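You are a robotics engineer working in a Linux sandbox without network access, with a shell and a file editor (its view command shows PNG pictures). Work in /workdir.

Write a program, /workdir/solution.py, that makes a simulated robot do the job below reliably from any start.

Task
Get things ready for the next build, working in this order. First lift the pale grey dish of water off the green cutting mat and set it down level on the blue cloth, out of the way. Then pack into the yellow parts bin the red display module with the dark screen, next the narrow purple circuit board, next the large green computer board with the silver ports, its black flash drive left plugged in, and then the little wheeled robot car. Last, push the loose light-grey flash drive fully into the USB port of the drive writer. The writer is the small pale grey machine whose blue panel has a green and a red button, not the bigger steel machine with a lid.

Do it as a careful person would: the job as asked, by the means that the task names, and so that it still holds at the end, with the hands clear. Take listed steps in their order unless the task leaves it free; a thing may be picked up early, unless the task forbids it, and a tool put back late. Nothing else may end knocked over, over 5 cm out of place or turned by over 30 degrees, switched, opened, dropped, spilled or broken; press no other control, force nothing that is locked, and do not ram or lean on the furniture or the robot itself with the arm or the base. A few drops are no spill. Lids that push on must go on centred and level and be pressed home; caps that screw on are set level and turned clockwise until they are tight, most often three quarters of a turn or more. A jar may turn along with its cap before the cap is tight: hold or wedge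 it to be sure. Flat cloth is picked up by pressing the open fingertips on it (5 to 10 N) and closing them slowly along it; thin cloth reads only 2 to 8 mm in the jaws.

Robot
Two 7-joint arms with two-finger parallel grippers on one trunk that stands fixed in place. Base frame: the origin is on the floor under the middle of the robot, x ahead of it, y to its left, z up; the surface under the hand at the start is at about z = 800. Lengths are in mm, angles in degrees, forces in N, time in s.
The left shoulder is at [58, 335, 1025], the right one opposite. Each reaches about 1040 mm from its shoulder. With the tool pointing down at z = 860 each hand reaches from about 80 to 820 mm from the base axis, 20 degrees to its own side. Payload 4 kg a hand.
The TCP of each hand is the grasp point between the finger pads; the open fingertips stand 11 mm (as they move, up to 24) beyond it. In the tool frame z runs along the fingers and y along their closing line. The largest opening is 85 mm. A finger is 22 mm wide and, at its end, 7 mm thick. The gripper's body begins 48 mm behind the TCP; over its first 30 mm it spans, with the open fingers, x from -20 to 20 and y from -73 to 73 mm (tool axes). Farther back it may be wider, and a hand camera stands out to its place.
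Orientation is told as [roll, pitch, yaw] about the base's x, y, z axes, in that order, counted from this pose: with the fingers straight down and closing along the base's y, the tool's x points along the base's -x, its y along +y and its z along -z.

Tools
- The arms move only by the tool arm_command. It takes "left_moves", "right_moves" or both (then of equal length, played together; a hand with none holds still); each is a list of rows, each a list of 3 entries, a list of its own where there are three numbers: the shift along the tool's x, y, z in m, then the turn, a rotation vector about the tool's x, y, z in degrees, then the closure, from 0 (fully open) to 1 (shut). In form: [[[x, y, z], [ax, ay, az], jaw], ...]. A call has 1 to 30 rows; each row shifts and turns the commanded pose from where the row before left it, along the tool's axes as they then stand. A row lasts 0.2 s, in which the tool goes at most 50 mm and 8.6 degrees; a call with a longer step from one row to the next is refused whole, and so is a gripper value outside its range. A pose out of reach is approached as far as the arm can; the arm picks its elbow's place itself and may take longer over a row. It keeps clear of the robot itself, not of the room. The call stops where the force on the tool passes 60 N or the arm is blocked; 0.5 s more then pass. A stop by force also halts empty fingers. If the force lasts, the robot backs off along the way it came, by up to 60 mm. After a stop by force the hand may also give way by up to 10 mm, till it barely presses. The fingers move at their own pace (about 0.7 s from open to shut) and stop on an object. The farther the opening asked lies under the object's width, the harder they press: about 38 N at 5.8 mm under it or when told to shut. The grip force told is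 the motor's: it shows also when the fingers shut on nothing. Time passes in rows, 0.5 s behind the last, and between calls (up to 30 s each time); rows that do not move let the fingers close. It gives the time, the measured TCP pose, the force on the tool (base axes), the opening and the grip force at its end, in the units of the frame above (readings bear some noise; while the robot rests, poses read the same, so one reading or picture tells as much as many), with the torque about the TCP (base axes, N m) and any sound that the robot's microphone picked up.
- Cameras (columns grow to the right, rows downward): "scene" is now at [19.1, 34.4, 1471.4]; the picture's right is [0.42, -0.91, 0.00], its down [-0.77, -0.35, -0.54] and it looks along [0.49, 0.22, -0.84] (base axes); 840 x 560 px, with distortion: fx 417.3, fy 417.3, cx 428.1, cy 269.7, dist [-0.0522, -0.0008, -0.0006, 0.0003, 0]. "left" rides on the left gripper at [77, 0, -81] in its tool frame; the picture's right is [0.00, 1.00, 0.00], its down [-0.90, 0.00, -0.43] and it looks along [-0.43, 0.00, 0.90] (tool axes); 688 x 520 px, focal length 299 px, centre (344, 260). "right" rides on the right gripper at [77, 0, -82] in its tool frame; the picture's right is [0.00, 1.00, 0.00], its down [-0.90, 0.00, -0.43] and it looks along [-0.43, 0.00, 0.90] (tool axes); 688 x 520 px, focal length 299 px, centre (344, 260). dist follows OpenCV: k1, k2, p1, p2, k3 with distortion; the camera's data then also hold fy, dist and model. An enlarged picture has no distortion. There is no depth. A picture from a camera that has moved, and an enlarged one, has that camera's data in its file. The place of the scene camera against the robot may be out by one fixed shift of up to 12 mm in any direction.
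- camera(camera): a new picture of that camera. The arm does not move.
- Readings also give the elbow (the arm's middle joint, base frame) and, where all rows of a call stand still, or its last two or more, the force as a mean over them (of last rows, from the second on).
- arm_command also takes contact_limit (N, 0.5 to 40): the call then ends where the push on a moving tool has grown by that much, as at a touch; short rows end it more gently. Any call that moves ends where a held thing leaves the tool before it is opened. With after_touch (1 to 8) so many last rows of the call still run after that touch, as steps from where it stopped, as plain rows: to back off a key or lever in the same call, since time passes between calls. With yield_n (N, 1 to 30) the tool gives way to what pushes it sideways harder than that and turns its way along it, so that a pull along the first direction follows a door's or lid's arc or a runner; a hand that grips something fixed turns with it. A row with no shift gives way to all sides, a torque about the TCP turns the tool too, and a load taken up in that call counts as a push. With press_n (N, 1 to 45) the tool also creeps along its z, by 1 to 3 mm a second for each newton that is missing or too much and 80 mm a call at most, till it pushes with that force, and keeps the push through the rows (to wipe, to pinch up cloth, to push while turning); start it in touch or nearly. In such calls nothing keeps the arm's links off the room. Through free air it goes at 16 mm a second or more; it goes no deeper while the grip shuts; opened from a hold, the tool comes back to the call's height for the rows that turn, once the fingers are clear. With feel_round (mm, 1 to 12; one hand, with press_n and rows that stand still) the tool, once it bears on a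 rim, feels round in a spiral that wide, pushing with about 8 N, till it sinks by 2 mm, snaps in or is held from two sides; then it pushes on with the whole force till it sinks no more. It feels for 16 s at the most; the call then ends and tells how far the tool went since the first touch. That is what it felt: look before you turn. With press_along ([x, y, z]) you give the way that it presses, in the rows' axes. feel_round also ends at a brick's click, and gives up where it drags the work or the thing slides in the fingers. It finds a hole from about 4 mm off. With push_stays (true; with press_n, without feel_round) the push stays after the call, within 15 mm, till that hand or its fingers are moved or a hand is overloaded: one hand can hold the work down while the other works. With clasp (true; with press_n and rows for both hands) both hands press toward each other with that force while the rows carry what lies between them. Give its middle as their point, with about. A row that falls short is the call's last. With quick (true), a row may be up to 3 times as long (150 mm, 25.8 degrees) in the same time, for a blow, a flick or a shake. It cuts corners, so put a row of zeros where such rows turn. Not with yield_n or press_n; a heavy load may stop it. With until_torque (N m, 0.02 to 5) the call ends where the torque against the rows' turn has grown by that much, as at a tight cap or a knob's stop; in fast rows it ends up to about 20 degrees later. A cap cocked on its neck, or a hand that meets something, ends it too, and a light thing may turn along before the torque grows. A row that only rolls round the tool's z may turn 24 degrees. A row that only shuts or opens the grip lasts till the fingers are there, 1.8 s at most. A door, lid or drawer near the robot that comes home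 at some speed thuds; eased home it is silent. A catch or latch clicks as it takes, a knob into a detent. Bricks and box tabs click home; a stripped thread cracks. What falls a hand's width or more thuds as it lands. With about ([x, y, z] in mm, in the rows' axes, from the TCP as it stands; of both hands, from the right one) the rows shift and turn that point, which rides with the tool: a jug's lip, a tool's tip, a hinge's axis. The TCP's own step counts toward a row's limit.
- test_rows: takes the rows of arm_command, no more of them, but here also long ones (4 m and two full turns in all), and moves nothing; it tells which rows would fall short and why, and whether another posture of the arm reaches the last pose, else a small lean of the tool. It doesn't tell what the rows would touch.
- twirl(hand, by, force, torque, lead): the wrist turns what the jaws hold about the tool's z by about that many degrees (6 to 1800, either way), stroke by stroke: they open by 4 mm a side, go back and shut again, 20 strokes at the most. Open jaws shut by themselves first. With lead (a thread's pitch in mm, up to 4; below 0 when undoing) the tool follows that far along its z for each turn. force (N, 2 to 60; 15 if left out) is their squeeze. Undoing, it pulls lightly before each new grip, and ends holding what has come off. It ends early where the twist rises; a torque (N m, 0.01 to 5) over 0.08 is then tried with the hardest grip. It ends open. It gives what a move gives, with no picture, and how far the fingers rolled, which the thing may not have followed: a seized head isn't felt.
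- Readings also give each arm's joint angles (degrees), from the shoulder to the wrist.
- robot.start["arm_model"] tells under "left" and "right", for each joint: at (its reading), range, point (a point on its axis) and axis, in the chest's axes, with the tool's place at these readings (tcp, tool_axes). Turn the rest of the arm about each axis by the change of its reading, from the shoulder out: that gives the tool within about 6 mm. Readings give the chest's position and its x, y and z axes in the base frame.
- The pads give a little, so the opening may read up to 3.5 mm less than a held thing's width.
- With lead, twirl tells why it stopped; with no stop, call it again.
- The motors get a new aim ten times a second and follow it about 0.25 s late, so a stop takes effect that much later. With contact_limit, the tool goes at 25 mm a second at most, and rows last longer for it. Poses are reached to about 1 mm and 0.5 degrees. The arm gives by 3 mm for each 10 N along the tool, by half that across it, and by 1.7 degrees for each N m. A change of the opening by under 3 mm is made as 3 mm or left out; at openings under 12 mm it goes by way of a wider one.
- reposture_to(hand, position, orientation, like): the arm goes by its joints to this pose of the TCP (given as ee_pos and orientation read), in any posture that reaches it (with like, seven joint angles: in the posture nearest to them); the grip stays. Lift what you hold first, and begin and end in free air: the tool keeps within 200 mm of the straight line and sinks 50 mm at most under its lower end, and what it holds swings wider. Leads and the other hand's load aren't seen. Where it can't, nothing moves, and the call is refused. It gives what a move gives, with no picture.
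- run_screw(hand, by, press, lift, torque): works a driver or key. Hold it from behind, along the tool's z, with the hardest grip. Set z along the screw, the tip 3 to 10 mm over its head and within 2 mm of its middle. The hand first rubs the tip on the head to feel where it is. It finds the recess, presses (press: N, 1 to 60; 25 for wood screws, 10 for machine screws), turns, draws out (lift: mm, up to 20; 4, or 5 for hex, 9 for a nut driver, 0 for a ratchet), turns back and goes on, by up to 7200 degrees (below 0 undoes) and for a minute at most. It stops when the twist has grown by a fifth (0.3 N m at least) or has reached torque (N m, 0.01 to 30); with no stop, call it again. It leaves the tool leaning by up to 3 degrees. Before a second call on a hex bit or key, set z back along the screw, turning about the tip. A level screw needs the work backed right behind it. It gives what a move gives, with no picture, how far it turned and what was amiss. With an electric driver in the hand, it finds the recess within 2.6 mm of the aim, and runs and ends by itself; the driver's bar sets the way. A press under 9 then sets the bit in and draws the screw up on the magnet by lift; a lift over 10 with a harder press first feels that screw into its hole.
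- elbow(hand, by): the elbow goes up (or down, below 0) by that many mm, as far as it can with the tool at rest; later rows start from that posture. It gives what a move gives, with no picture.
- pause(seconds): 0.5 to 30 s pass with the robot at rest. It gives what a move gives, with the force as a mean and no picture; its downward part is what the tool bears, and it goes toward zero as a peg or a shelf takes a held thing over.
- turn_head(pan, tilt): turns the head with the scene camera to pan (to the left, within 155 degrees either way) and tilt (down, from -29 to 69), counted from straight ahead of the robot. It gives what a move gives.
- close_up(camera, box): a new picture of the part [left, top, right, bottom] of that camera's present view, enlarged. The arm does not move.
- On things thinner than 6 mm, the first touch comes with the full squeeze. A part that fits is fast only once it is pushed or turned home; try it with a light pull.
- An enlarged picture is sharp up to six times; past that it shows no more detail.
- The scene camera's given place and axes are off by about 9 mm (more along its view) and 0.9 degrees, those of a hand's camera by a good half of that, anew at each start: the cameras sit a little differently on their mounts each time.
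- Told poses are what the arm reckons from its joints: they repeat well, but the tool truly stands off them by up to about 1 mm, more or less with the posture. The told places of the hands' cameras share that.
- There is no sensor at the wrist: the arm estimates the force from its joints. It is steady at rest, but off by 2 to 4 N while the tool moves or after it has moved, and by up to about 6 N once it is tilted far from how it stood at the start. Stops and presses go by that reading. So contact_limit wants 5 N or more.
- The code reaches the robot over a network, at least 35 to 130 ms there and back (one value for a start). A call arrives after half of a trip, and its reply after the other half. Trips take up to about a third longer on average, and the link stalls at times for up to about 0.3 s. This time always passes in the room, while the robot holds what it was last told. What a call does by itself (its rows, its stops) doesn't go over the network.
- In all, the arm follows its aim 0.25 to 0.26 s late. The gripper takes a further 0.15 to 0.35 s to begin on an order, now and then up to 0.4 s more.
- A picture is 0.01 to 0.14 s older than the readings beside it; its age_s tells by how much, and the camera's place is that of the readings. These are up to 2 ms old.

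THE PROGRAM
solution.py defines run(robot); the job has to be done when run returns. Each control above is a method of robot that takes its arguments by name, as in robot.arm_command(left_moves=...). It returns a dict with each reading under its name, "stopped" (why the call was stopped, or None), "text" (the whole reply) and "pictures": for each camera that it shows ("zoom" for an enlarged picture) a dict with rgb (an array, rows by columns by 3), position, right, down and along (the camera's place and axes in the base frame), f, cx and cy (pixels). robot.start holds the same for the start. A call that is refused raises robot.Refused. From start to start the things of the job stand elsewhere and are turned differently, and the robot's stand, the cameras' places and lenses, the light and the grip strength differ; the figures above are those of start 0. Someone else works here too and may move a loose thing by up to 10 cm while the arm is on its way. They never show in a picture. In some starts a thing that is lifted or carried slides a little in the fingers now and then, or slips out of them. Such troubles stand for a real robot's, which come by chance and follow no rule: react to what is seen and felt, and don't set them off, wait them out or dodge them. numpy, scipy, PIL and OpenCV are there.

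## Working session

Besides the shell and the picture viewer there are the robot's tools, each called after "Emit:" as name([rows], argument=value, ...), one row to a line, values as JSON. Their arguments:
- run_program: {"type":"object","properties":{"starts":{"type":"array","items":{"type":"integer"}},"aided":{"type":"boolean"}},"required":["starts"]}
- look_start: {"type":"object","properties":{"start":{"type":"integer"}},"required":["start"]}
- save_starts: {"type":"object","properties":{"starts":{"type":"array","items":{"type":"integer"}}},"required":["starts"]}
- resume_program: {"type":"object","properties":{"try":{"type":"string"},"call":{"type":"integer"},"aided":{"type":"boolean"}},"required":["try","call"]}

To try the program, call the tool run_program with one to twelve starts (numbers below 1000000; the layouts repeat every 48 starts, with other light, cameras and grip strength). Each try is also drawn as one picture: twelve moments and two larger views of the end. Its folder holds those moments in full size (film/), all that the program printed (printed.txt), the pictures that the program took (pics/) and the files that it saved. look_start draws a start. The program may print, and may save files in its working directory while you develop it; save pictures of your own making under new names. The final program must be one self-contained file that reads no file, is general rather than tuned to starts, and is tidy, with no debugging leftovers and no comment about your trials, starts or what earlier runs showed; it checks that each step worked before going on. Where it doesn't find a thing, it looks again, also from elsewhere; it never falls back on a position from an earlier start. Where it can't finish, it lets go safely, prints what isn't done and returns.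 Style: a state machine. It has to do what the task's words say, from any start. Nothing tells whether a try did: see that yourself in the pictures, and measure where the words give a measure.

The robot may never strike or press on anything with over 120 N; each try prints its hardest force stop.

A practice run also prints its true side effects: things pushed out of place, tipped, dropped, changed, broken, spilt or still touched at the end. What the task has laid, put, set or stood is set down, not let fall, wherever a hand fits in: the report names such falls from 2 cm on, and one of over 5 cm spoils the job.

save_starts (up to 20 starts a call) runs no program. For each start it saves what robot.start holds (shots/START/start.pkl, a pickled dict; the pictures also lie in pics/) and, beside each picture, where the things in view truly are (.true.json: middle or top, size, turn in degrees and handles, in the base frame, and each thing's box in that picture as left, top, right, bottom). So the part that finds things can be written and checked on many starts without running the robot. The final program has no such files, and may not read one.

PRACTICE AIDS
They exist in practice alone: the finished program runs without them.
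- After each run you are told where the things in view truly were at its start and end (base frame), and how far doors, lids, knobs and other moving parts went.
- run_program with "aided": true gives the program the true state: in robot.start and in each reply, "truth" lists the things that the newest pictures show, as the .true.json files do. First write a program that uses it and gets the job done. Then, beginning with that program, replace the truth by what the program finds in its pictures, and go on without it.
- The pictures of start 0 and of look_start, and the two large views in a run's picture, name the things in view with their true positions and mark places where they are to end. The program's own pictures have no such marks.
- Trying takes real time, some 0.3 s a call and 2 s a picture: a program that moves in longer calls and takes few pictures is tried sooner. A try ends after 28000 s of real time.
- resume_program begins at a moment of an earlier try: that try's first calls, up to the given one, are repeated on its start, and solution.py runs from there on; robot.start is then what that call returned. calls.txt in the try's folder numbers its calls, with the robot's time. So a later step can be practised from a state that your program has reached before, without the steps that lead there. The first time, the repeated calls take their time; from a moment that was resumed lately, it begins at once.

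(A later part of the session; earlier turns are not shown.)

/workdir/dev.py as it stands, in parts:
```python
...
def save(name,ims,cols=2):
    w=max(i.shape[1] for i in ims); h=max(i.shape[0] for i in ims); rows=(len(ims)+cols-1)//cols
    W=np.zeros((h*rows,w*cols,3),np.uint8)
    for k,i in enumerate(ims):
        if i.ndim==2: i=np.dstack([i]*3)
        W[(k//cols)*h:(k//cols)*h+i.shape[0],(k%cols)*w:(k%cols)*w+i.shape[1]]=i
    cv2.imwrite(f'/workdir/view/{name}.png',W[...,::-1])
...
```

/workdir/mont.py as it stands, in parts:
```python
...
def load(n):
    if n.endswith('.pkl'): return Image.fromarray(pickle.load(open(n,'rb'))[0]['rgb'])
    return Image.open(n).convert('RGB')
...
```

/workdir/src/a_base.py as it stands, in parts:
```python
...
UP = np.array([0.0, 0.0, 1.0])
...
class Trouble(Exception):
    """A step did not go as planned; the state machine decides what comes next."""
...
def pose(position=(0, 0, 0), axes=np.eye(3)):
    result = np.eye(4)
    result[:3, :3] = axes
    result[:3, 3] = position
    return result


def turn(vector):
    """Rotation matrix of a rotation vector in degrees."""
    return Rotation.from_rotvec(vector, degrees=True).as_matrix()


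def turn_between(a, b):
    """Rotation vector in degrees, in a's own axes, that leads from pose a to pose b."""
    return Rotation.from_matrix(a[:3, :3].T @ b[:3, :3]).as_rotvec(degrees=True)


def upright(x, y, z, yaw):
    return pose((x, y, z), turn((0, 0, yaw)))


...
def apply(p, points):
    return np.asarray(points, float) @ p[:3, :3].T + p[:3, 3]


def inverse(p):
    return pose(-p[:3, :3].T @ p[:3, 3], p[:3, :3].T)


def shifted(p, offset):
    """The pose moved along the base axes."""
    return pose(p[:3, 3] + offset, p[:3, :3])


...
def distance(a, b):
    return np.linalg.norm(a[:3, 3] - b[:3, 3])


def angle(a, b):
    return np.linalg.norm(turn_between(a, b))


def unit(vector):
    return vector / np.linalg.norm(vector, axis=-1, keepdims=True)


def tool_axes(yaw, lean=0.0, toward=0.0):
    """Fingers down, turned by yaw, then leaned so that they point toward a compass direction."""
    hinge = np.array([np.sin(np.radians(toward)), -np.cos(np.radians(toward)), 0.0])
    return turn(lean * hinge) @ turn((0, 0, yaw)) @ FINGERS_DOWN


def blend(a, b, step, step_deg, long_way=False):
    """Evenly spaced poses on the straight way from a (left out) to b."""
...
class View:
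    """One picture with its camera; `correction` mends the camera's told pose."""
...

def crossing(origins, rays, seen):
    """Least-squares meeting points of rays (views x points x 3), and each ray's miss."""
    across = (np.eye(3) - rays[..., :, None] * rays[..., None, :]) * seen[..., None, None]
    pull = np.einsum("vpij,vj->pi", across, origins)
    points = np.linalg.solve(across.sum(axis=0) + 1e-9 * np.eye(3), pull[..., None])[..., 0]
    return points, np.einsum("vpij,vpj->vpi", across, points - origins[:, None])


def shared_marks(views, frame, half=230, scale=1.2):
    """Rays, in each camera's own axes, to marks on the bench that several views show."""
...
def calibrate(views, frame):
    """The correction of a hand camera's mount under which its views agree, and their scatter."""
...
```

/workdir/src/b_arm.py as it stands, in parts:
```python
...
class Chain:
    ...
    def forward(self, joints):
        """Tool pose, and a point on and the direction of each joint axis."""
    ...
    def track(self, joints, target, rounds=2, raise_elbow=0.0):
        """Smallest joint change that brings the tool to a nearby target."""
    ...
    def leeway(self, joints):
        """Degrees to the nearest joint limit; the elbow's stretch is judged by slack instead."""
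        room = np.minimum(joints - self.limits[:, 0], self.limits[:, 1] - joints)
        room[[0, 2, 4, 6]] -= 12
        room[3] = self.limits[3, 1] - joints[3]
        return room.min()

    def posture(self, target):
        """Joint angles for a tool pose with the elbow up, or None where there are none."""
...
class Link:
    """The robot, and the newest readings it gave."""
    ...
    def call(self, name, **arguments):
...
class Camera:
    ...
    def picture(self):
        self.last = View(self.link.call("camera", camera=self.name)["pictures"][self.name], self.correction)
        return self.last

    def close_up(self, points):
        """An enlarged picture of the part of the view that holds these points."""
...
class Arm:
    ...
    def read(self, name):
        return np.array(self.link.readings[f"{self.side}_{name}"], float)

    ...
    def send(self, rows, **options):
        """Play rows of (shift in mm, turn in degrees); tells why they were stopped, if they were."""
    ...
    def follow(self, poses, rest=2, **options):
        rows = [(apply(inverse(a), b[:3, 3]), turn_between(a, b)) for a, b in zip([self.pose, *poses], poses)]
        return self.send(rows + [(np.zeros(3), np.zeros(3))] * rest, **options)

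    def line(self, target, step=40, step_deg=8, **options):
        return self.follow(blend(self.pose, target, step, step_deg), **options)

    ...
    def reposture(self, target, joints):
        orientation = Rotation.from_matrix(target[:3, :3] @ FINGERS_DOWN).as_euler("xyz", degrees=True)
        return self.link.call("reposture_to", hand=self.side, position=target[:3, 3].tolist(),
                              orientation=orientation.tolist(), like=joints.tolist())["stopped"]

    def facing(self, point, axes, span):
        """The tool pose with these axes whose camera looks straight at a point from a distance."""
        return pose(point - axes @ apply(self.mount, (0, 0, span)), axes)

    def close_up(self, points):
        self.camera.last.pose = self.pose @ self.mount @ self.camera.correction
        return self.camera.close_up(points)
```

Emit:
run_program(starts=[0,1,11])

```text
start 0: the program ran to its end; ended at 74 s after 36 calls; force stops 0; side effects: none; picture: runs/007_start0/film.png
truly, at the start (base frame, mm): water dish middle [570.0, 195.0, 819.0], turned 0.0 degrees; screen cloth middle [377.0, 348.0, 801.0], its own corners [[261.0, 457.0, 801.0], [267.0, 239.0, 802.0], [487.0, 244.0, 801.0], [481.0, 461.0, 801.0]], 100% lying open; display module middle [686.0, 43.0, 809.0], turned -78.0 degrees; board bin top [381.0, -195.0, 804.0], turned -169.0 degrees; microcontroller board middle [639.0, 48.0, 814.0], turned -79.0 degrees; single-board computer middle [618.0, -14.0, 816.0], turned 62.0 degrees; robot car middle [710.0, 175.0, 818.0], turned -93.0 degrees; flash drive writer middle [962.0, 64.0, 839.0], turned -107.0 degrees; parts bin middle [381.0, -195.0, 862.0], turned -169.0 degrees; probe lead middle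 [522.0, -245.0, 815.0]; multimeter dial middle [577.0, -250.0, 839.0], turned to 0.0 degrees (shut 0.0, open 120.0); multimeter middle [589.0, -250.0, 820.0], turned -90.0 degrees; ultrasonic distance sensor middle [648.0, -81.0, 818.0], turned -79.0 degrees; small lithium cell middle [635.0, -122.0, 805.0], turned -86.0 degrees; servo motor middle [545.0, 335.0, 813.0], turned -55.0 degrees; charger module middle [669.0, -109.0, 808.0], turned -108.0 degrees
truly, at the end (base frame, mm): water dish middle [570.0, 195.0, 819.0], turned 0.0 degrees; screen cloth middle [377.0, 348.0, 801.0], its own corners [[261.0, 457.0, 801.0], [267.0, 239.0, 802.0], [487.0, 244.0, 801.0], [481.0, 461.0, 801.0]], 100% lying open; display module middle [686.0, 43.0, 809.0], turned -78.0 degrees; board bin top [381.0, -195.0, 804.0], turned -169.0 degrees; microcontroller board middle [639.0, 48.0, 814.0], turned -79.0 degrees; single-board computer middle [618.0, -14.0, 816.0], turned 62.0 degrees; robot car middle [710.0, 175.0, 818.0], turned -93.0 degrees; flash drive writer middle [962.0, 64.0, 839.0], turned -107.0 degrees; parts bin middle [381.0, -195.0, 862.0], turned -169.0 degrees; meter probe middle [522.0, -388.0, 805.0], turned -90.0 degrees; servo motor middle [545.0, 335.0, 813.0], turned -55.0 degrees; vice screw middle [570.0, 401.0, 822.0], turned to 0.0 degrees (shut 0.0, open 1800.0); meter probe middle [552.0, -388.0, 805.0], turned -90.0 degrees; vice jaw middle [570.0, 443.0, 826.0], slid to 0.0 (shut 0.0, open 30.0); probe lead middle [522.0, -245.0, 815.0]; multimeter dial middle [577.0, -250.0, 839.0], turned to 0.0 degrees (shut 0.0, open 120.0)
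truly, parts that move: multimeter dial turns from 0 (shut) to 120 (open) degrees: 0 at the start, 0 to 0 on the way, 0 at the end; vice screw turns from 0 (shut) to 1800 (open) degrees: 0 at the start, 0 to 0 on the way, 0 at the end; vice jaw slides from 0 (shut) to 30 (open) mm: 0 at the start, 0 to 0 on the way, 0 at the end; left robot wheel turns from 0 (shut) to 360 (open) degrees: -0 at the start, -0 to -0 on the way, -0 at the end; robot power switch slides from 0 (shut) to 8 (open) mm: 0 at the start, 0 to 0 on the way, 0 at the end
] 0.2 None q [56. 55. -1. 44. 27. 94. 23.] [ 49.1  57.4 -21.6  43.4  43.1  98.7  16.1] [ 295.9   67.1 1253.9] 0.8
left [460.  39. 973.] err [-0.3  0.1  0.3] 0.08 None q [ 64.  17.  12. 116.  56.  34. -98.] [ 60.6  17.2   6.9 116.3  57.8  35.5 -99.8] [ 126.   222.8 1426.2] 1.3
left [507. 160. 943.] err [ 1.   0.2 -0.1] 0.1 None q [  6.  19.   1. 113. -43.  37. -53.] [ -5.3  20.2 -13.9 112.5 -35.   34.1 -59.9] [ 202.8  348.9 1419.9] 1.3
left [553.  37. 990.] err [-0.5  0.1  0.6] 0.28 None q [  40.   46.    8.   48.    7.   94. -109.] [  41.6   46.2   12.1   49.     3.9   93.4 -107.6] [ 291.3  131.9 1315. ] 1.0
left [602.  39. 980.] err [ 0.3 -0.7 -1.1] 0.36 None q [ 28.  51.   2.  40.  -4.  94. -26.] [ 24.6  51.1  -8.1  39.7   4.1  93.8 -30.1] [ 360.1  198.9 1290. ] 1.2
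CAL left [ -1.    -1.59 288.86] [  0.36 -25.9  -88.67] 0.550117702176669 2.8869547843933105
left [ 330.  380. 1080.] err [1.  1.  0.5] 0.47 None q [ -9.  -5.   1. 105.   0.  80.  11.] [-9.000e+00 -4.400e+00  2.100e+00  1.044e+02 -1.000e-01  8.040e+01
  1.130e+01] [  27.1  330.  1444.2] 1.9
right [524.   1. 991.] err [ 0.9 -0.1 -0.5] 0.36 None q [ 44.  28.   2.  84.  15.  54. -50.] [ 32.9  28.9 -15.4  83.2  26.3  57.2 -57.9] [ 232.9 -225.1 1394.1] 1.1
right [553.   1. 992.] err [-0.9 -1.2 -0. ] 0.49 None q [  42.   51.    9.   39.    5.  100. -111.] [  40.1   50.6    1.9   39.5   10.    99.1 -112.7] [ 311.9 -125.  1292.1] 1.0
right [ 506. -122.  943.] err [-0.2  0.4  1.3] 0.61 None q [ 12.  20.   1. 112. -42.  35. -59.] [ -9.2  22.2 -27.4 111.2 -22.   29.2 -77.5] [ 213.9 -361.  1414.9] 1.0
right [461.   1. 975.] err [-0.5  0.5 -0.2] 0.54 None q [ 66.  21.  11. 110.  52.  38. -97.] [  55.2   20.8   -4.   110.2   58.6   41.4 -101.5] [ 150.2 -210.  1417.9] 1.2
right [505. 122. 942.] err [ 0.3 -1.  -1. ] 0.47 None q [ 58.  64.  -1.  26.  28. 104.  25.] [ 53.7  65.5 -21.6  24.9  45.5 106.9  21.2] [ 291.   -26.1 1201. ] 1.3
right [552.  -1. 992.] err [ 0.5 -0.   1.4] 0.41 None q [ 23.  36.  -7.  68. -10.  69.  49.] [  5.1  42.9 -45.7  66.9  18.9  70.4  31. ] [ 343.  -311.9 1336. ] 0.9
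right [605.   1. 981.] err [-0.8  0.1 -0.7] 0.39 None q [ 30.  56.   2.  30.  -4.  99. -30.] [ 25.6  57.  -20.1  28.9  14.   99.9 -35.4] [ 380.  -183.1 1256. ] 1.0
CAL right [ -1.51   2.03 287.83] [64.17 12.2  63.71] 0.6356020247581898 2.2437479496002197
right [ 330. -380. 1080.] err [-1.3  0.8 -1.4] 0.63 None q [ -9.  -5.   1. 105.   0.  80.  11.] [-25.1  -4.6 -12.5 104.7  -1.6  79.9  12.8] [  26.  -319.8 1443.9] 1.7

start 1: the program ran to its end; ended at 73 s after 36 calls; force stops 0; side effects: none; picture: runs/007_start1/film.png
truly, at the start (base frame, mm): water dish middle [570.0, 195.0, 819.0], turned 0.0 degrees; screen cloth middle [377.0, 348.0, 801.0], its own corners [[261.0, 457.0, 801.0], [267.0, 239.0, 802.0], [487.0, 244.0, 801.0], [481.0, 461.0, 801.0]], 100% lying open; display module middle [686.0, 43.0, 809.0], turned -78.0 degrees; board bin top [350.0, -171.0, 804.0], turned -146.0 degrees; microcontroller board middle [639.0, 48.0, 814.0], turned -79.0 degrees; single-board computer middle [618.0, -14.0, 816.0], turned 62.0 degrees; robot car middle [710.0, 175.0, 818.0], turned -93.0 degrees; flash drive writer middle [931.0, -82.0, 839.0], turned -6.0 degrees; parts bin middle [350.0, -171.0, 862.0], turned -146.0 degrees; multimeter dial middle [577.0, -250.0, 839.0], turned to 0.0 degrees (shut 0.0, open 120.0); probe lead middle [522.0, -245.0, 815.0]; ultrasonic distance sensor middle [648.0, -81.0, 818.0], turned -79.0 degrees; multimeter middle [589.0, -250.0, 820.0], turned -90.0 degrees; small lithium cell middle [635.0, -122.0, 805.0], turned -86.0 degrees; touch sensor middle [607.0, 42.0, 808.0], turned -79.0 degrees; flash drive middle [667.0, -39.0, 822.0], turned 62.0 degrees
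truly, at the end (base frame, mm): water dish middle [570.0, 195.0, 819.0], turned 0.0 degrees; screen cloth middle [377.0, 348.0, 801.0], its own corners [[261.0, 457.0, 801.0], [267.0, 239.0, 802.0], [487.0, 244.0, 801.0], [481.0, 461.0, 801.0]], 100% lying open; display module middle [686.0, 43.0, 809.0], turned -78.0 degrees; board bin top [350.0, -171.0, 804.0], turned -146.0 degrees; microcontroller board middle [639.0, 48.0, 814.0], turned -79.0 degrees; single-board computer middle [618.0, -14.0, 816.0], turned 62.0 degrees; robot car middle [710.0, 175.0, 818.0], turned -93.0 degrees; flash drive writer middle [931.0, -82.0, 839.0], turned -6.0 degrees; parts bin middle [350.0, -171.0, 862.0], turned -146.0 degrees; meter probe middle [522.0, -388.0, 805.0], turned -90.0 degrees; servo motor middle [545.0, 335.0, 813.0], turned -55.0 degrees; meter probe middle [552.0, -388.0, 805.0], turned -90.0 degrees; vice screw middle [570.0, 401.0, 822.0], turned to 0.0 degrees (shut 0.0, open 1800.0); probe lead middle [522.0, -245.0, 815.0]; vice jaw middle [570.0, 443.0, 826.0], slid to 0.0 (shut 0.0, open 30.0); multimeter dial middle [577.0, -250.0, 839.0], turned to 0.0 degrees (shut 0.0, open 120.0)
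truly, parts that move: multimeter dial turns from 0 (shut) to 120 (open) degrees: 0 at the start, 0 to 0 on the way, 0 at the end; vice screw turns from 0 (shut) to 1800 (open) degrees: 0 at the start, 0 to 0 on the way, 0 at the end; vice jaw slides from 0 (shut) to 30 (open) mm: 0 at the start, 0 to 0 on the way, 0 at the end; left robot wheel turns from 0 (shut) to 360 (open) degrees: -0 at the start, -0 to -0 on the way, -0 at the end; robot power switch slides from 0 (shut) to 8 (open) mm: 0 at the start, 0 to 0 on the way, 0 at the end
5. -80. 943.] err [-0.2 -0.4  0.3] 0.33 None q [56. 56. -1. 44. 27. 94. 23.] [ 48.5  57.2 -22.6  43.6  43.5  98.6  16. ] [ 298.    70.1 1255. ] 0.8
left [460.  40. 973.] err [0.2 0.  0.5] 0.34 None q [ 64.  17.  12. 116.  56.  34. -98.] [ 60.   17.    6.5 116.4  57.6  35.2 -99.3] [ 127.   224.9 1427. ] 1.2
left [506. 160. 943.] err [0.2 0.6 0.8] 0.52 None q [  6.  19.   1. 113. -43.  37. -53.] [ -4.5  19.6 -13.2 112.8 -34.8  34.  -60.3] [ 198.8  347.1 1421.9] 1.3
left [552.  37. 990.] err [ 0.8 -0.1  0. ] 0.21 None q [  40.   46.    8.   49.    7.   94. -109.] [  41.7   46.4   12.6   48.5    3.4   93.8 -107.4] [ 292.   130.9 1314.1] 1.0
left [602.  40. 980.] err [-0.3  0.1  0.5] 0.18 None q [ 27.  50.   2.  40.  -4.  94. -26.] [ 24.4  50.8  -7.8  40.1   3.5  93.8 -29.6] [ 359.   201.  1291.1] 1.1
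CAL left [ -0.58  -1.34 290.03] [-7.429e+01 -3.697e+01  6.000e-02] 0.3699975759027929 2.880074977874756
left [ 330.  380. 1080.] err [-0.4  0.4  0.7] 0.32 None q [ -9.  -5.   1. 105.   0.  80.  11.] [ -7.9  -4.9   2.5 104.8   0.3  80.1  10.6] [  24.1  330.  1444. ] 2.1
right [524.   1. 991.] err [-1.4  0.3 -0.8] 0.28 None q [ 44.  28.   2.  84.  15.  54. -50.] [ 32.6  28.7 -15.7  83.5  25.7  56.9 -57.3] [ 232.  -225.9 1395. ] 1.2
right [553.   1. 991.] err [-0.1 -0.2  0.2] 0.08 None q [  42.   51.    9.   39.    5.   99. -111.] [  40.3   51.2    2.2   38.5   10.    99.8 -112.9] [ 312.9 -122.  1288. ] 1.1
right [ 507. -122.  943.] err [-0.5 -0.2  0.7] 0.23 None q [ 12.  20.   1. 112. -42.  35. -59.] [-11.6  22.9 -30.4 111.2 -19.7  28.6 -78.9] [ 216.  -369.1 1414.1] 1.0
right [461.   1. 975.] err [0.5 0.3 0.3] 0.19 None q [ 66.  21.  11. 110.  52.  38. -97.] [  53.5   21.3   -6.2  109.5   58.8   42.8 -101.8] [ 155.1 -211.  1417.2] 1.2
right [505. 122. 942.] err [-0.6 -0.1  0. ] 0.22 None q [ 58.  64.  -1.  26.  28. 104.  25.] [ 53.3  65.  -23.4  26.4  46.8 106.4  20.4] [ 292.1  -28.9 1204.9] 1.4
right [552.  -1. 992.] err [0.5 0.6 0.1] 0.41 None q [ 23.  36.  -7.  68. -10.  69.  49.] [  4.8  43.5 -47.3  66.9  20.6  70.8  29.8] [ 346.2 -314.  1333. ] 0.9
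right [604.   1. 980.] err [-0.9 -0.4 -0.8] 0.22 None q [ 30.  56.   2.  30.  -4.  99. -30.] [ 25.1  57.  -21.7  29.3  15.1  99.6 -36. ] [ 381.  -186.  1256.2] 1.1
CAL right [  0.81   0.55 288.8 ] [ 9.08 -3.16  0.9 ] 0.840821145368019 2.3447065353393555
right [ 330. -380. 1080.] err [ 1.4 -0.2  0. ] 0.3 None q [ -9.  -5.   1. 105.   0.  80.  11.] [-27.4  -4.2 -15.  104.1  -1.2  80.1  12.5] [  27.9 -320.  1444. ] 1.8

start 11: the program ran to its end; ended at 70 s after 36 calls; force stops 0; side effects: none; picture: runs/007_start11/film.png
truly, at the start (base frame, mm): water dish middle [570.0, 195.0, 819.0], turned 0.0 degrees; screen cloth middle [377.0, 348.0, 801.0], its own corners [[261.0, 457.0, 801.0], [267.0, 239.0, 802.0], [487.0, 244.0, 801.0], [481.0, 461.0, 801.0]], 100% lying open; display module middle [686.0, 43.0, 809.0], turned -78.0 degrees; board bin top [365.0, -200.0, 804.0], turned -14.0 degrees; microcontroller board middle [639.0, 48.0, 814.0], turned -79.0 degrees; single-board computer middle [618.0, -14.0, 816.0], turned 62.0 degrees; robot car middle [710.0, 175.0, 818.0], turned -93.0 degrees; flash drive writer middle [941.0, -50.0, 839.0], turned -90.0 degrees; parts bin middle [365.0, -200.0, 862.0], turned -14.0 degrees; servo motor middle [545.0, 335.0, 813.0], turned -55.0 degrees; vice screw middle [570.0, 401.0, 822.0], turned to 0.0 degrees (shut 0.0, open 1800.0); left robot wheel middle [653.0, 206.0, 822.0], turned to -0.0 degrees (shut 0.0, open 360.0); relay middle [615.0, 335.0, 809.0], turned -80.0 degrees; vice jaw middle [570.0, 443.0, 826.0], slid to 0.0 (shut 0.0, open 30.0); touch sensor middle [607.0, 42.0, 808.0], turned -79.0 degrees; probe lead middle [522.0, -245.0, 815.0]
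truly, at the end (base frame, mm): water dish middle [570.0, 195.0, 819.0], turned 0.0 degrees; screen cloth middle [377.0, 348.0, 801.0], its own corners [[261.0, 457.0, 801.0], [267.0, 239.0, 802.0], [487.0, 244.0, 801.0], [481.0, 461.0, 801.0]], 100% lying open; display module middle [686.0, 43.0, 809.0], turned -78.0 degrees; board bin top [363.0, -204.0, 804.0], turned -14.0 degrees; microcontroller board middle [639.0, 48.0, 814.0], turned -79.0 degrees; single-board computer middle [618.0, -14.0, 816.0], turned 62.0 degrees; robot car middle [710.0, 175.0, 818.0], turned -93.0 degrees; flash drive writer middle [941.0, -50.0, 839.0], turned -90.0 degrees; parts bin middle [363.0, -204.0, 862.0], turned -14.0 degrees; meter probe middle [522.0, -388.0, 805.0], turned -90.0 degrees; servo motor middle [545.0, 335.0, 813.0], turned -55.0 degrees; vice screw middle [570.0, 401.0, 822.0], turned to 0.0 degrees (shut 0.0, open 1800.0); vice jaw middle [570.0, 443.0, 826.0], slid to 0.0 (shut 0.0, open 30.0); meter probe middle [552.0, -388.0, 805.0], turned -90.0 degrees; probe lead middle [522.0, -245.0, 815.0]; multimeter dial middle [577.0, -250.0, 839.0], turned to 0.0 degrees (shut 0.0, open 120.0)
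truly, parts that move: vice screw turns from 0 (shut) to 1800 (open) degrees: 0 at the start, 0 to 0 on the way, 0 at the end; left robot wheel turns from 0 (shut) to 360 (open) degrees: -0 at the start, -0 to -0 on the way, -0 at the end; vice jaw slides from 0 (shut) to 30 (open) mm: 0 at the start, 0 to 0 on the way, 0 at the end; multimeter dial turns from 0 (shut) to 120 (open) degrees: 0 at the start, 0 to 0 on the way, 0 at the end; robot power switch slides from 0 (shut) to 8 (open) mm: 0 at the start, 0 to 0 on the way, 0 at the end
. -82. 942.] err [ 0.  -0.3 -0.1] 0.25 None q [56. 56. -1. 43. 27. 94. 23.] [ 49.1  57.4 -21.7  43.3  43.2  98.4  16.2] [ 295.9   67.  1253.9] 0.8
left [462.  39. 975.] err [0.1 0.7 0.4] 0.29 None q [ 64.  17.  12. 116.  56.  34. -98.] [ 60.3  17.    7.1 116.   57.2  35.3 -98.7] [ 126.   224.8 1427.1] 1.1
left [507. 162. 942.] err [-0.5  0.   0.4] 0.3 None q [  6.  19.   1. 113. -43.  37. -53.] [ -4.4  19.8 -12.5 112.7 -35.4  34.5 -59.6] [ 201.   345.9 1421. ] 1.2
left [554.  39. 991.] err [ 0.4 -0.2  0.7] 0.23 None q [  40.   46.    8.   49.    7.   94. -109.] [  42.    46.5   13.4   48.3    3.2   94.1 -106.9] [ 291.1  129.  1312.7] 0.9
left [605.  39. 980.] err [-0.2 -0.1 -0. ] 0.25 None q [ 27.  51.   2.  39.  -4.  94. -26.] [ 24.6  51.5  -7.1  38.8   3.   94.4 -29.4] [ 360.9  198.  1287.1] 1.0
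CAL left [ -1.36   3.6  278.34] [ 7.71 -2.76  6.08] 0.8765444815949014 2.913239002227783
left [ 330.  380. 1080.] err [ 0.6  1.  -1.2] 0.17 None q [ -9.  -5.   1. 105.   0.  80.  11.] [ -7.7  -4.6   3.  104.9   0.2  79.9  10.8] [  26.1  331.  1444. ] 2.0
right [523.   1. 991.] err [ 2.1 -1.  -1. ] 0.49 None q [ 44.  28.   2.  84.  15.  54. -50.] [ 32.9  29.  -15.4  83.3  26.3  57.1 -58.1] [ 233.2 -225.  1394.1] 1.1
right [553.   2. 991.] err [ 0.1 -0.4  1.1] 0.28 None q [  42.   51.    9.   38.    5.  100. -111.] [  40.4   51.     2.    38.7   10.1   99.5 -113. ] [ 313.1 -122.  1290.1] 1.0
right [ 506. -121.  943.] err [-1.1  0.6  2.6] 0.63 None q [ 12.  20.   1. 112. -42.  35. -59.] [-10.9  22.6 -29.8 110.7 -19.8  29.7 -79.5] [ 214.9 -366.1 1413.8] 1.2
right [461.   1. 974.] err [ 0.1 -0.2 -2.9] 0.72 None q [ 67.  21.  11. 110.  52.  38. -97.] [  55.4   21.5   -4.5  110.6   60.5   42.2 -103.9] [ 151.9 -205.9 1415.9] 1.4
right [505. 121. 943.] err [-0.   0.   0.2] 0.36 None q [ 58.  64.  -1.  27.  28. 103.  25.] [ 53.1  64.6 -23.3  26.8  46.5 106.1  20.4] [ 293.1  -31.1 1206.9] 1.3
right [552.  -2. 991.] err [ 0.2 -0.1  0.1] 0.29 None q [ 23.  36.  -7.  68. -10.  69.  50.] [  4.4  43.6 -47.6  67.   20.6  70.8  29.8] [ 345.9 -315.9 1333. ] 0.8
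right [603.   1. 981.] err [-0.1 -0.8 -0.6] 0.38 None q [ 31.  55.   2.  30.  -4.  99. -30.] [ 25.1  57.1 -21.9  28.9  15.3 100.1 -35.8] [ 381.1 -185.9 1255.1] 1.1
CAL right [3.0000e-02 1.3500e+00 2.7855e+02] [7.38 0.17 4.19] 0.8056456564409049 2.6891229152679443
right [ 330. -380. 1080.] err [-1.7  1.9 -0.5] 0.37 None q [ -9.  -5.   1. 105.   0.  80.  11.] [-26.6  -4.7 -14.3 104.6  -1.4  80.1  12.3] [  25. -319. 1444.] 1.8
```

```bash
cd /workdir
python3 - <<'E'
import re
s=open('src/a_base.py').read()
s=s.replace('''def crossing(origins, rays, seen):
    """Least-squares meeting points of rays (views x points x 3), and each ray's miss."""''','''def crossing(origins, rays, seen):
    """Least-squares meeting points of rays (views x points x 3), and each ray's miss as seen from 250 mm."""''')
s=s.replace('''    return points, np.einsum("vpij,vpj->vpi", across, points - origins[:, None])''','''    return points, 250 * np.einsum("vpij,vpj->vpi", across, unit(points - origins[:, None]))''')
open('src/a_base.py','w').write(s)
E
cat > dv.py <<'E'
import pickle,sys,time
for f in ['a_base','b_arm']: exec(open(f'/workdir/src/{f}.py').read())
from dev import save
np.set_printoptions(suppress=True,precision=2,linewidth=170)
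def V(n):
    v=View.__new__(View); v.__dict__.update(pickle.load(open(n,'rb'))); return v
def grid(im,half,s,g=10,lab=20,gain=1):
    hx,hy=np.broadcast_to(half,2); im=(255*(im/255.)**(1/gain)).astype(np.uint8); ov=im.copy()
    for a in range(-int(hx//g)*g,int(hx)+1,g): k=int(round((a+hx)*s)); cv2.line(ov,(k,0),(k,im.shape[0]),(255,255,0) if a else (255,0,0),1)
    for a in range(-int(hy//g)*g,int(hy)+1,g): k=int(round((a+hy)*s)); cv2.line(ov,(0,k),(im.shape[1],k),(255,255,0) if a else (255,0,0),1)
    im=cv2.addWeighted(im,.75,ov,.25,0)
    for a in range(-int(hx//lab)*lab,int(hx)+1,lab): cv2.putText(im,str(a),(int((a+hx)*s)-8,10),0,.35,(0,255,255),1)
    for a in range(-int(hy//lab)*lab,int(hy)+1,lab): cv2.putText(im,str(a),(0,int((a+hy)*s)+4),0,.35,(0,255,255),1)
    return im
def d6(T): return np.r_[T[:3,3],turn_between(np.eye(4),T)]
E
python3 - <<'E'
from dv import *
for s in [0,1,11]:
  for h,sg in [('left',1),('right',-1)]:
    vs=[V(f'runs/007_start{s}/cal_{h}_{i}.pkl') for i in range(1,8)]
    fr=upright(540,sg*20+20,805,0)
    rays,seen=shared_marks(vs,fr)
    c,sc=calibrate(vs,fr); print(s,h,seen.sum(1),d6(c),sc)
E
```

```text
0 left [243 163  52 130  31 153  78] [ -3.32  -0.44 -11.1    0.05   0.03  -0.38] 0.37990308657586064
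0 right [208 139  24  99  25 145  69] [ 0.06 -2.13 48.71 -0.57 -0.02  0.51] 0.39764118524563824
1 left [245 162  42 125  25 142 102] [ 2.56 -1.93  1.59 -0.28 -0.13 -0.24] 0.3620821031900905
1 right [216 128  37 115  31 138  77] [-8.04 -2.84  1.8  -0.11  0.15  0.66] 0.3231702666288238
11 left [204 147  33 112  18 120  71] [ -4.83  -0.89 -11.12   0.41  -0.43   0.32] 0.38312122164376067
11 right [224 143  36 100  39 131  99] [ -0.57  -0.3  -16.22  -0.37  -0.07   0.3 ] 0.32962365659316933
```

```bash
cd /workdir; python3 - <<'E'
from dv import *
ims=[]
for s,h in [(0,'left'),(11,'right')]:
    v=V(f'runs/007_start{s}/fing_{h}.pkl'); ims.append((255*(v.rgb/255.)**(1/1.6)).astype(np.uint8))
v=V('runs/007_start11/cal_right_2.pkl'); ims.append((255*(v.rgb/255.)**(1/1.6)).astype(np.uint8))
v=V('runs/007_start1/cal_left_4.pkl'); ims.append((255*(v.rgb/255.)**(1/1.6)).astype(np.uint8))
save('a',ims)
E
```

```text
(no output)
```

View /workdir/view/a.png

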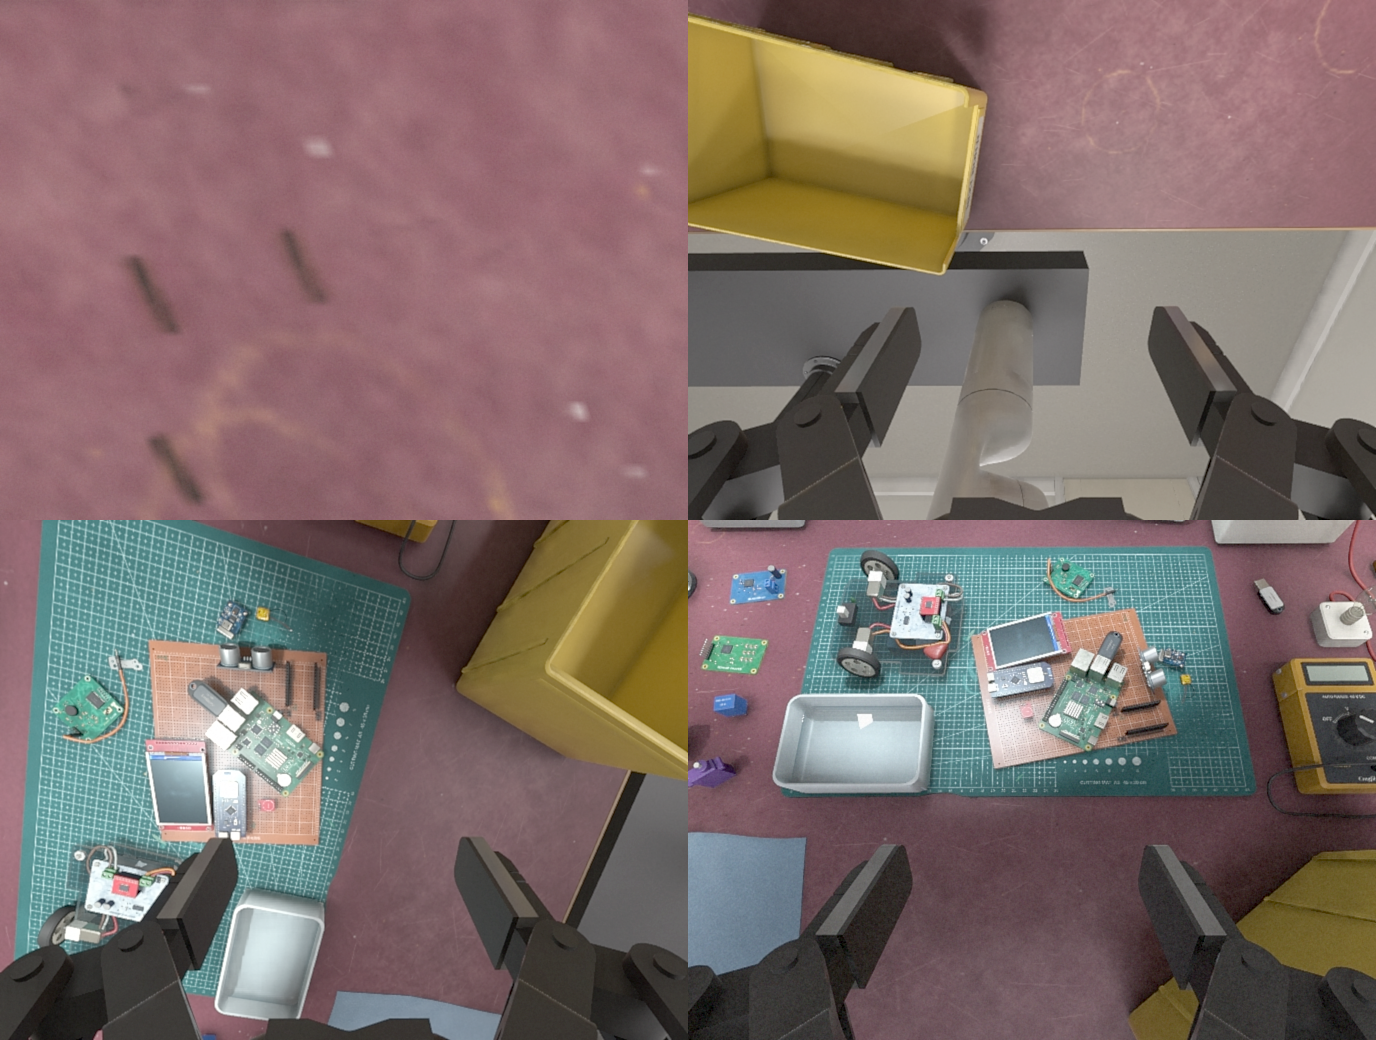

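```bash
cd /workdir; grep -ho '{"name": "task lamp arm"[^}]*}' shots/*/pics/*.true.json | sort | uniq -c | cut -c1-220 | head -5; cat > src/c_space.py <<'E'

# ---------------------------------------------------------------- free space

class Block:
    """A box given by its bounds in a frame; `rounding` widens it like a cylinder about its z."""

    def __init__(self, frame, xs, ys, zs, rounding=0.0):
        bounds = np.sort([xs, ys, zs], axis=1)
        self.pose = frame @ pose(bounds.mean(axis=1))
        self.half = np.diff(bounds, axis=1)[:, 0] / 2
        self.rounding = rounding

    def gaps(self, points):
        """Signed distances of points from the block."""
        out = np.abs(apply(inverse(self.pose), points)) - self.half
        level = np.linalg.norm(np.maximum(out[..., :2], 0), axis=-1) + np.minimum(out[..., :2].max(axis=-1), 0)
        level, tall = level - self.rounding, out[..., 2]
        return np.hypot(np.maximum(level, 0), np.maximum(tall, 0)) + np.minimum(np.maximum(level, tall), 0)

    def outline(self, spacing):
        """Points along the block's edges."""
        if self.rounding:
            around = np.linspace(0, 2 * np.pi, 16, endpoint=False)
            heights = np.linspace(-self.half[2], self.half[2], int(self.half[2] / spacing) + 2)
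            return apply(self.pose, [(self.rounding * np.cos(a), self.rounding * np.sin(a), z)
                                     for a in around for z in heights])
        points = []
        for axis in range(3):
            ticks = [(-h, h) for h in self.half]
            ticks[axis] = np.linspace(-self.half[axis], self.half[axis], int(2 * self.half[axis] / spacing) + 2)
            points.extend(itertools.product(*ticks))
        return apply(self.pose, np.unique(points, axis=0))


def fingertip(width):
    """How far the fingertips stand beyond the TCP at an opening."""
    return float(np.interp(width, [0, 17, 34, 59, 72, 85], [24, 23.8, 22.7, 18.8, 15.5, 11]))


def hand_blocks(width, frame=np.eye(4)):
    """The gripper with its cameras, at an opening; the two pads come first."""
    tip, inner = fingertip(width), width / 2
    blocks = [Block(frame, (-11, 11), (s * inner, s * (inner + 7)), (tip - 38, tip)) for s in (1, -1)]
    for s in (1, -1):
        low, high = np.array([s * (inner + 24), tip - 55]), np.array([s * (56 + 0.05 * width), -64 - 0.32 * width])
        link = frame @ pose((0, *low), turn((np.degrees(np.arctan2(low[0] - high[0], high[1] - low[1])), 0, 0)))
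        blocks += [Block(frame, (-9, 9), (s * (inner + 7), s * (inner + 13)), (tip - 46, tip - 6)),
                   Block(frame, (-19, 19), (s * inner, s * (inner + 22)), (tip - 75, tip - 44)),
                   Block(link, (-14, 14), (-6, 6), (-6, np.linalg.norm(high - low) + 6))]
    camera = frame @ pose((77, 0, -84), turn((0, -25.5, 0)))
    return blocks + [Block(frame, (-20, 20), (-42, 42), (-105, -50)),
                     Block(frame, (-53, -30), (-15, 15), (-122, -83)),
                     Block(camera, (-13, 13), (-14, 14), (-29, -4)),
                     Block(frame, (37, 70), (-6, 6), (-128, -103)),
                     Block(frame, (30, 78), (-48, 48), (-168, -136)),
                     Block(frame, (0, 0), (0, 0), (-250, -100), rounding=38)]


def outline(blocks, spacing):
    return np.vstack([block.outline(spacing) for block in blocks])


def gap(blocks, points):
    return min((block.gaps(points).min() for block in blocks), default=np.inf)


class Pilot:
    """Takes one arm from pose to pose by routes that were checked against the room."""

    LINK_RADIUS = 52

    def __init__(self, arm, room):
        self.arm, self.room = arm, room
        self.load = np.zeros((0, 3))

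    def body(self):
        return np.vstack([outline(hand_blocks(self.arm.width), 25), self.load])

    def clearance(self, joints, body, blocks):
        tool, points, _ = self.arm.chain.forward(joints)
        links = np.vstack([np.linspace(points[3], points[5], 8), np.linspace(points[5], points[6], 4)[1:-1]])
        return min(gap(blocks, apply(tool, body)), gap(blocks, links) - self.LINK_RADIUS)

    def rehearse(self, joints, poses, body=None, blocks=(), margin=0.0):
        """The joints at the end of these poses, or None where the arm would fall short or come too near."""
        chain = self.arm.chain
        least = min(-3.0, chain.leeway(joints) - 1)
        for target in poses:
            joints = chain.track(joints, target, 3)
            tool = chain.forward(joints)[0]
            if distance(tool, target) > 4 or angle(tool, target) > 2 or chain.leeway(joints) < least:
                return None
            if blocks and self.clearance(joints, body, blocks) < margin:
                return None
        return joints

    def stage(self, axes):
        """A pose with these axes in the open, in front of the arm's shoulder."""
        wrist = np.array([330.0, self.arm.sign * 300, 1100 - 260 * min(axes[2, 2], 0)])
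        return pose(wrist + self.arm.chain.hand_length * axes[:, 2], axes)

    def routes(self, start, goal):
        """Lists of waypoints, the plainest first."""
        yield [goal]
        top = max(start[2, 3], goal[2, 3])
        for back, rise in ((0, 0), (0, 50), (60, 30), (60, 100), (0, 130), (130, 60), (130, 160), (220, 180)):
            over = [shifted(p, (0, 0, top + rise - p[2, 3])) for p in (start, goal)]
            for p in over:
                p[:3, 3] += back * np.clip(p[0, 3] / 300 - 1, 0, 1) * unit((self.arm.chain.shoulder - p[:3, 3]) * [1, 1, 0])
            yield [*over, goal]
        for rise in (40, 120):
            yield [shifted(start, rise * UP), self.stage(start[:3, :3]), self.stage(goal[:3, :3]),
                   shifted(goal, rise * UP), goal]

    def route(self, joints, start, goal, step=40, step_deg=8):
        """Row poses of a clear way from start to goal and the joints at its end, or None."""
        body, blocks = self.body(), self.room.obstacles(self.arm)
        final = self.arm.chain.posture(goal)
        if final is None:
            return None
        margin = min(18, min(self.clearance(q, body, blocks) for q in (joints, final)) - 2)
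        for waypoints in self.routes(start, goal):
            for long_way in (False, True):
                poses = [p for a, b in zip([start, *waypoints], waypoints) for p in blend(a, b, step, step_deg, long_way)]
                end = self.rehearse(joints, poses, body, blocks, margin)
                if end is not None:
                    return poses, end
        return None

    def unwind(self, goal):
        """Go by the joints, in the open, into the posture from which the goal is reached."""
        arm = self.arm
        joints = arm.chain.posture(goal)
        if joints is None:
            raise Trouble(f"a pose is out of the {arm.side} arm's reach")
        stage = self.stage(goal[:3, :3])
        back = self.route(joints, goal, stage)
        joints = back[1] if back else arm.chain.posture(stage)
        away = self.route(arm.joints, arm.pose, self.stage(arm.pose[:3, :3]))
        if away:
            arm.follow(away[0])
        if joints is None or arm.reposture(stage, joints):
            raise Trouble(f"the {arm.side} arm cannot change its posture")

    def go(self, goal, step=40, step_deg=8):
        arm = self.arm
        for attempt in range(3):
            way = self.route(arm.joints, arm.pose, goal, step, step_deg)
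            if way is None or (attempt == 2 and distance(arm.pose, goal) > 4):
                self.unwind(goal)
                way = self.route(arm.joints, arm.pose, goal, step, step_deg)
            if way is None:
                break
            stopped = arm.follow(way[0])
            if stopped:
                raise Trouble(f"the {arm.side} arm was stopped on its way: {stopped}")
            if distance(arm.pose, goal) < 4 and angle(arm.pose, goal) < 2:
                return
        raise Trouble(f"the {arm.side} arm finds no clear way")

    def usable(self, target, margin=12):
        joints = self.arm.chain.posture(target)
        return joints is not None and self.clearance(joints, self.body(), self.room.obstacles(self.arm)) >= margin

    def park(self):
        self.go(pose((270, self.arm.sign * 540, 1090), tool_axes(180)))

E
cat > src/x5.py <<'E'
import pickle,time
LOG=open('log.txt','w')
def log(*a): print(*a,file=LOG,flush=True)
def keep(name,v): pickle.dump(v.__dict__,open(name+'.pkl','wb'))
def ball(c,r): return np.array(c)+r*np.r_[np.eye(3),-np.eye(3)]
class Room:
    def __init__(s,mat,bin_): s.mat=mat; s.bin=bin_
    def obstacles(s,arm):
        m=s.mat
        return [Block(m,(-600,600),(-1000,1000),(700,845)),Block(m,(111,111),(56,56),(1222,1400),rounding=45),
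                Block(m,(165,600),(-1000,1000),(1290,1400)),Block(m,(175,600),(-1000,-230),(800,990)),Block(m,(140,600),(-230,1000),(800,885)),Block(m,(290,600),(80,1000),(800,1300)),
                Block(s.bin,(-78,78),(-120,120),(800,927))]
def run(robot):
    link=Link(robot); A={s:Arm(link,s) for s in ('left','right')}
    T={t['name']:t for t in robot.start['truth']}
    off=np.array(T['screen cloth']['centre'])-[377,348,801]
    tp=lambda n:np.array(T[n]['centre'])
    room=Room(upright(674+off[0],50+off[1],0,0),upright(*tp('parts bin')[:2],0,T['parts bin']['yaw']))
    P={s:Pilot(A[s],room) for s in A}
    for p in P.values(): p.park()
    link.call('turn_head',pan=0,tilt=55)
    sc=Camera(link,'scene'); keep('scene',sc.picture())
    keep('scene_mat',sc.close_up(ball(np.array([674,50,803])+off,260)))
    keep('scene_bin',sc.close_up(ball(tp('parts bin'),150)))
    keep('scene_wr',sc.close_up(ball(tp('flash drive writer'),110)))
    for s,a in A.items():
        c=np.array([600,50,805.])+off; vs=[]
        for yaw,lean,tow,d,dx,dy in [(180,20,0,300,0,0),(180,20,0,400,-40,110),(100,20,0,260,-20,0),(100,35,-50,330,0,0),(180,40,0,300,30,-60),(260,30,40,280,0,30),(260,15,0,360,-60,0),(180,8,0,230,-20,0)]:
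            g=a.facing(c+[dx,dy*a.sign,0],tool_axes(180+(yaw-180)*a.sign,lean,tow*a.sign),d)
            if not P[s].usable(g): log('skip',s,yaw,lean,tow); continue
            t=time.time(); P[s].go(g); log(s,np.round(a.pose[:3,3]-g[:3,3],1),a.joints,round(time.time()-t,1))
            vs.append(a.camera.picture()); keep(f'cal_{s}_{len(vs)}',vs[-1])
        keep('fing_'+s,a.close_up(apply(a.pose,[[11,-55,11],[11,55,-27],[-11,0,11]])))
        pickle.dump((a.pose,a.mount,a.width),open(f'tool_{s}.pkl','wb'))
        things=[('car',tp('robot car'),85),('dish',tp('water dish'),80),('disp',tp('display module'),55),('writer',tp('flash drive writer'),95)] if s=='left' else \
               [('mcu',tp('microcontroller board'),45),('sbc',tp('single-board computer'),75),('drive',np.array([750,-229,803])+off,32),('bin',tp('parts bin'),160)]
        for n,c,r in things:
            k=0
            for yaw,lean,tow in [(180,25,0),(90,30,-90),(270,30,90),(180,50,0),(110,45,-40),(250,45,40),(180,0,0),(180,65,-15)]:
                g=a.facing(c,tool_axes(yaw,lean,tow),max(215,r*2.3))
                if k<3 and P[s].usable(g):
                    P[s].go(g); k+=1; keep(f'{n}_{k}',a.close_up(ball(c,r)))
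            log(n,k)
        if s=='right':
            P[s].go(pose((450,-300,1050),tool_axes(180))); g=a.pose
            for d in [0,.2,.2,.2,.5,.5,1,0,0,-3,0,0]:
                a.send([(np.array([d,0,0]),np.zeros(3))]+[(np.zeros(3),np.zeros(3))]*2); log('step',d,np.round(apply(inverse(g),a.pose[:3,3]),2),np.round(turn_between(g,a.pose),2))
            for i in range(4):
                a.line(g); log('line',np.round(apply(inverse(g),a.pose[:3,3]),2),np.round(turn_between(g,a.pose),2))
            log(robot.test_rows(right_moves=[[[0,0,-.6],[0,0,0],0]])['text'])
        P[s].park()
E
cat src/a_base.py src/b_arm.py src/c_space.py src/x5.py > solution.py
```

```text
      1 {"name": "task lamp arm", "centre": [759.0, 133.0, 1186.0], "handles": [[674.0, 107.0, 1235.0]], "moves": "turns", "axis": [0.0, 0.0, 1.0], "pivot": [915.0, 180.0, 800.0], "now": 0.0, "shut_open": [0.0, 50.0], "b
      1 {"name": "task lamp arm", "centre": [759.0, 133.0, 1186.0], "handles": [[674.0, 107.0, 1235.0]], "moves": "turns", "axis": [0.0, 0.0, 1.0], "pivot": [915.0, 180.0, 800.0], "now": 0.0, "shut_open": [0.0, 50.0], "b
      1 {"name": "task lamp arm", "centre": [759.0, 133.0, 1186.0], "handles": [[674.0, 107.0, 1235.0]], "moves": "turns", "axis": [0.0, 0.0, 1.0], "pivot": [915.0, 180.0, 800.0], "now": 0.0, "shut_open": [0.0, 50.0], "b
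```

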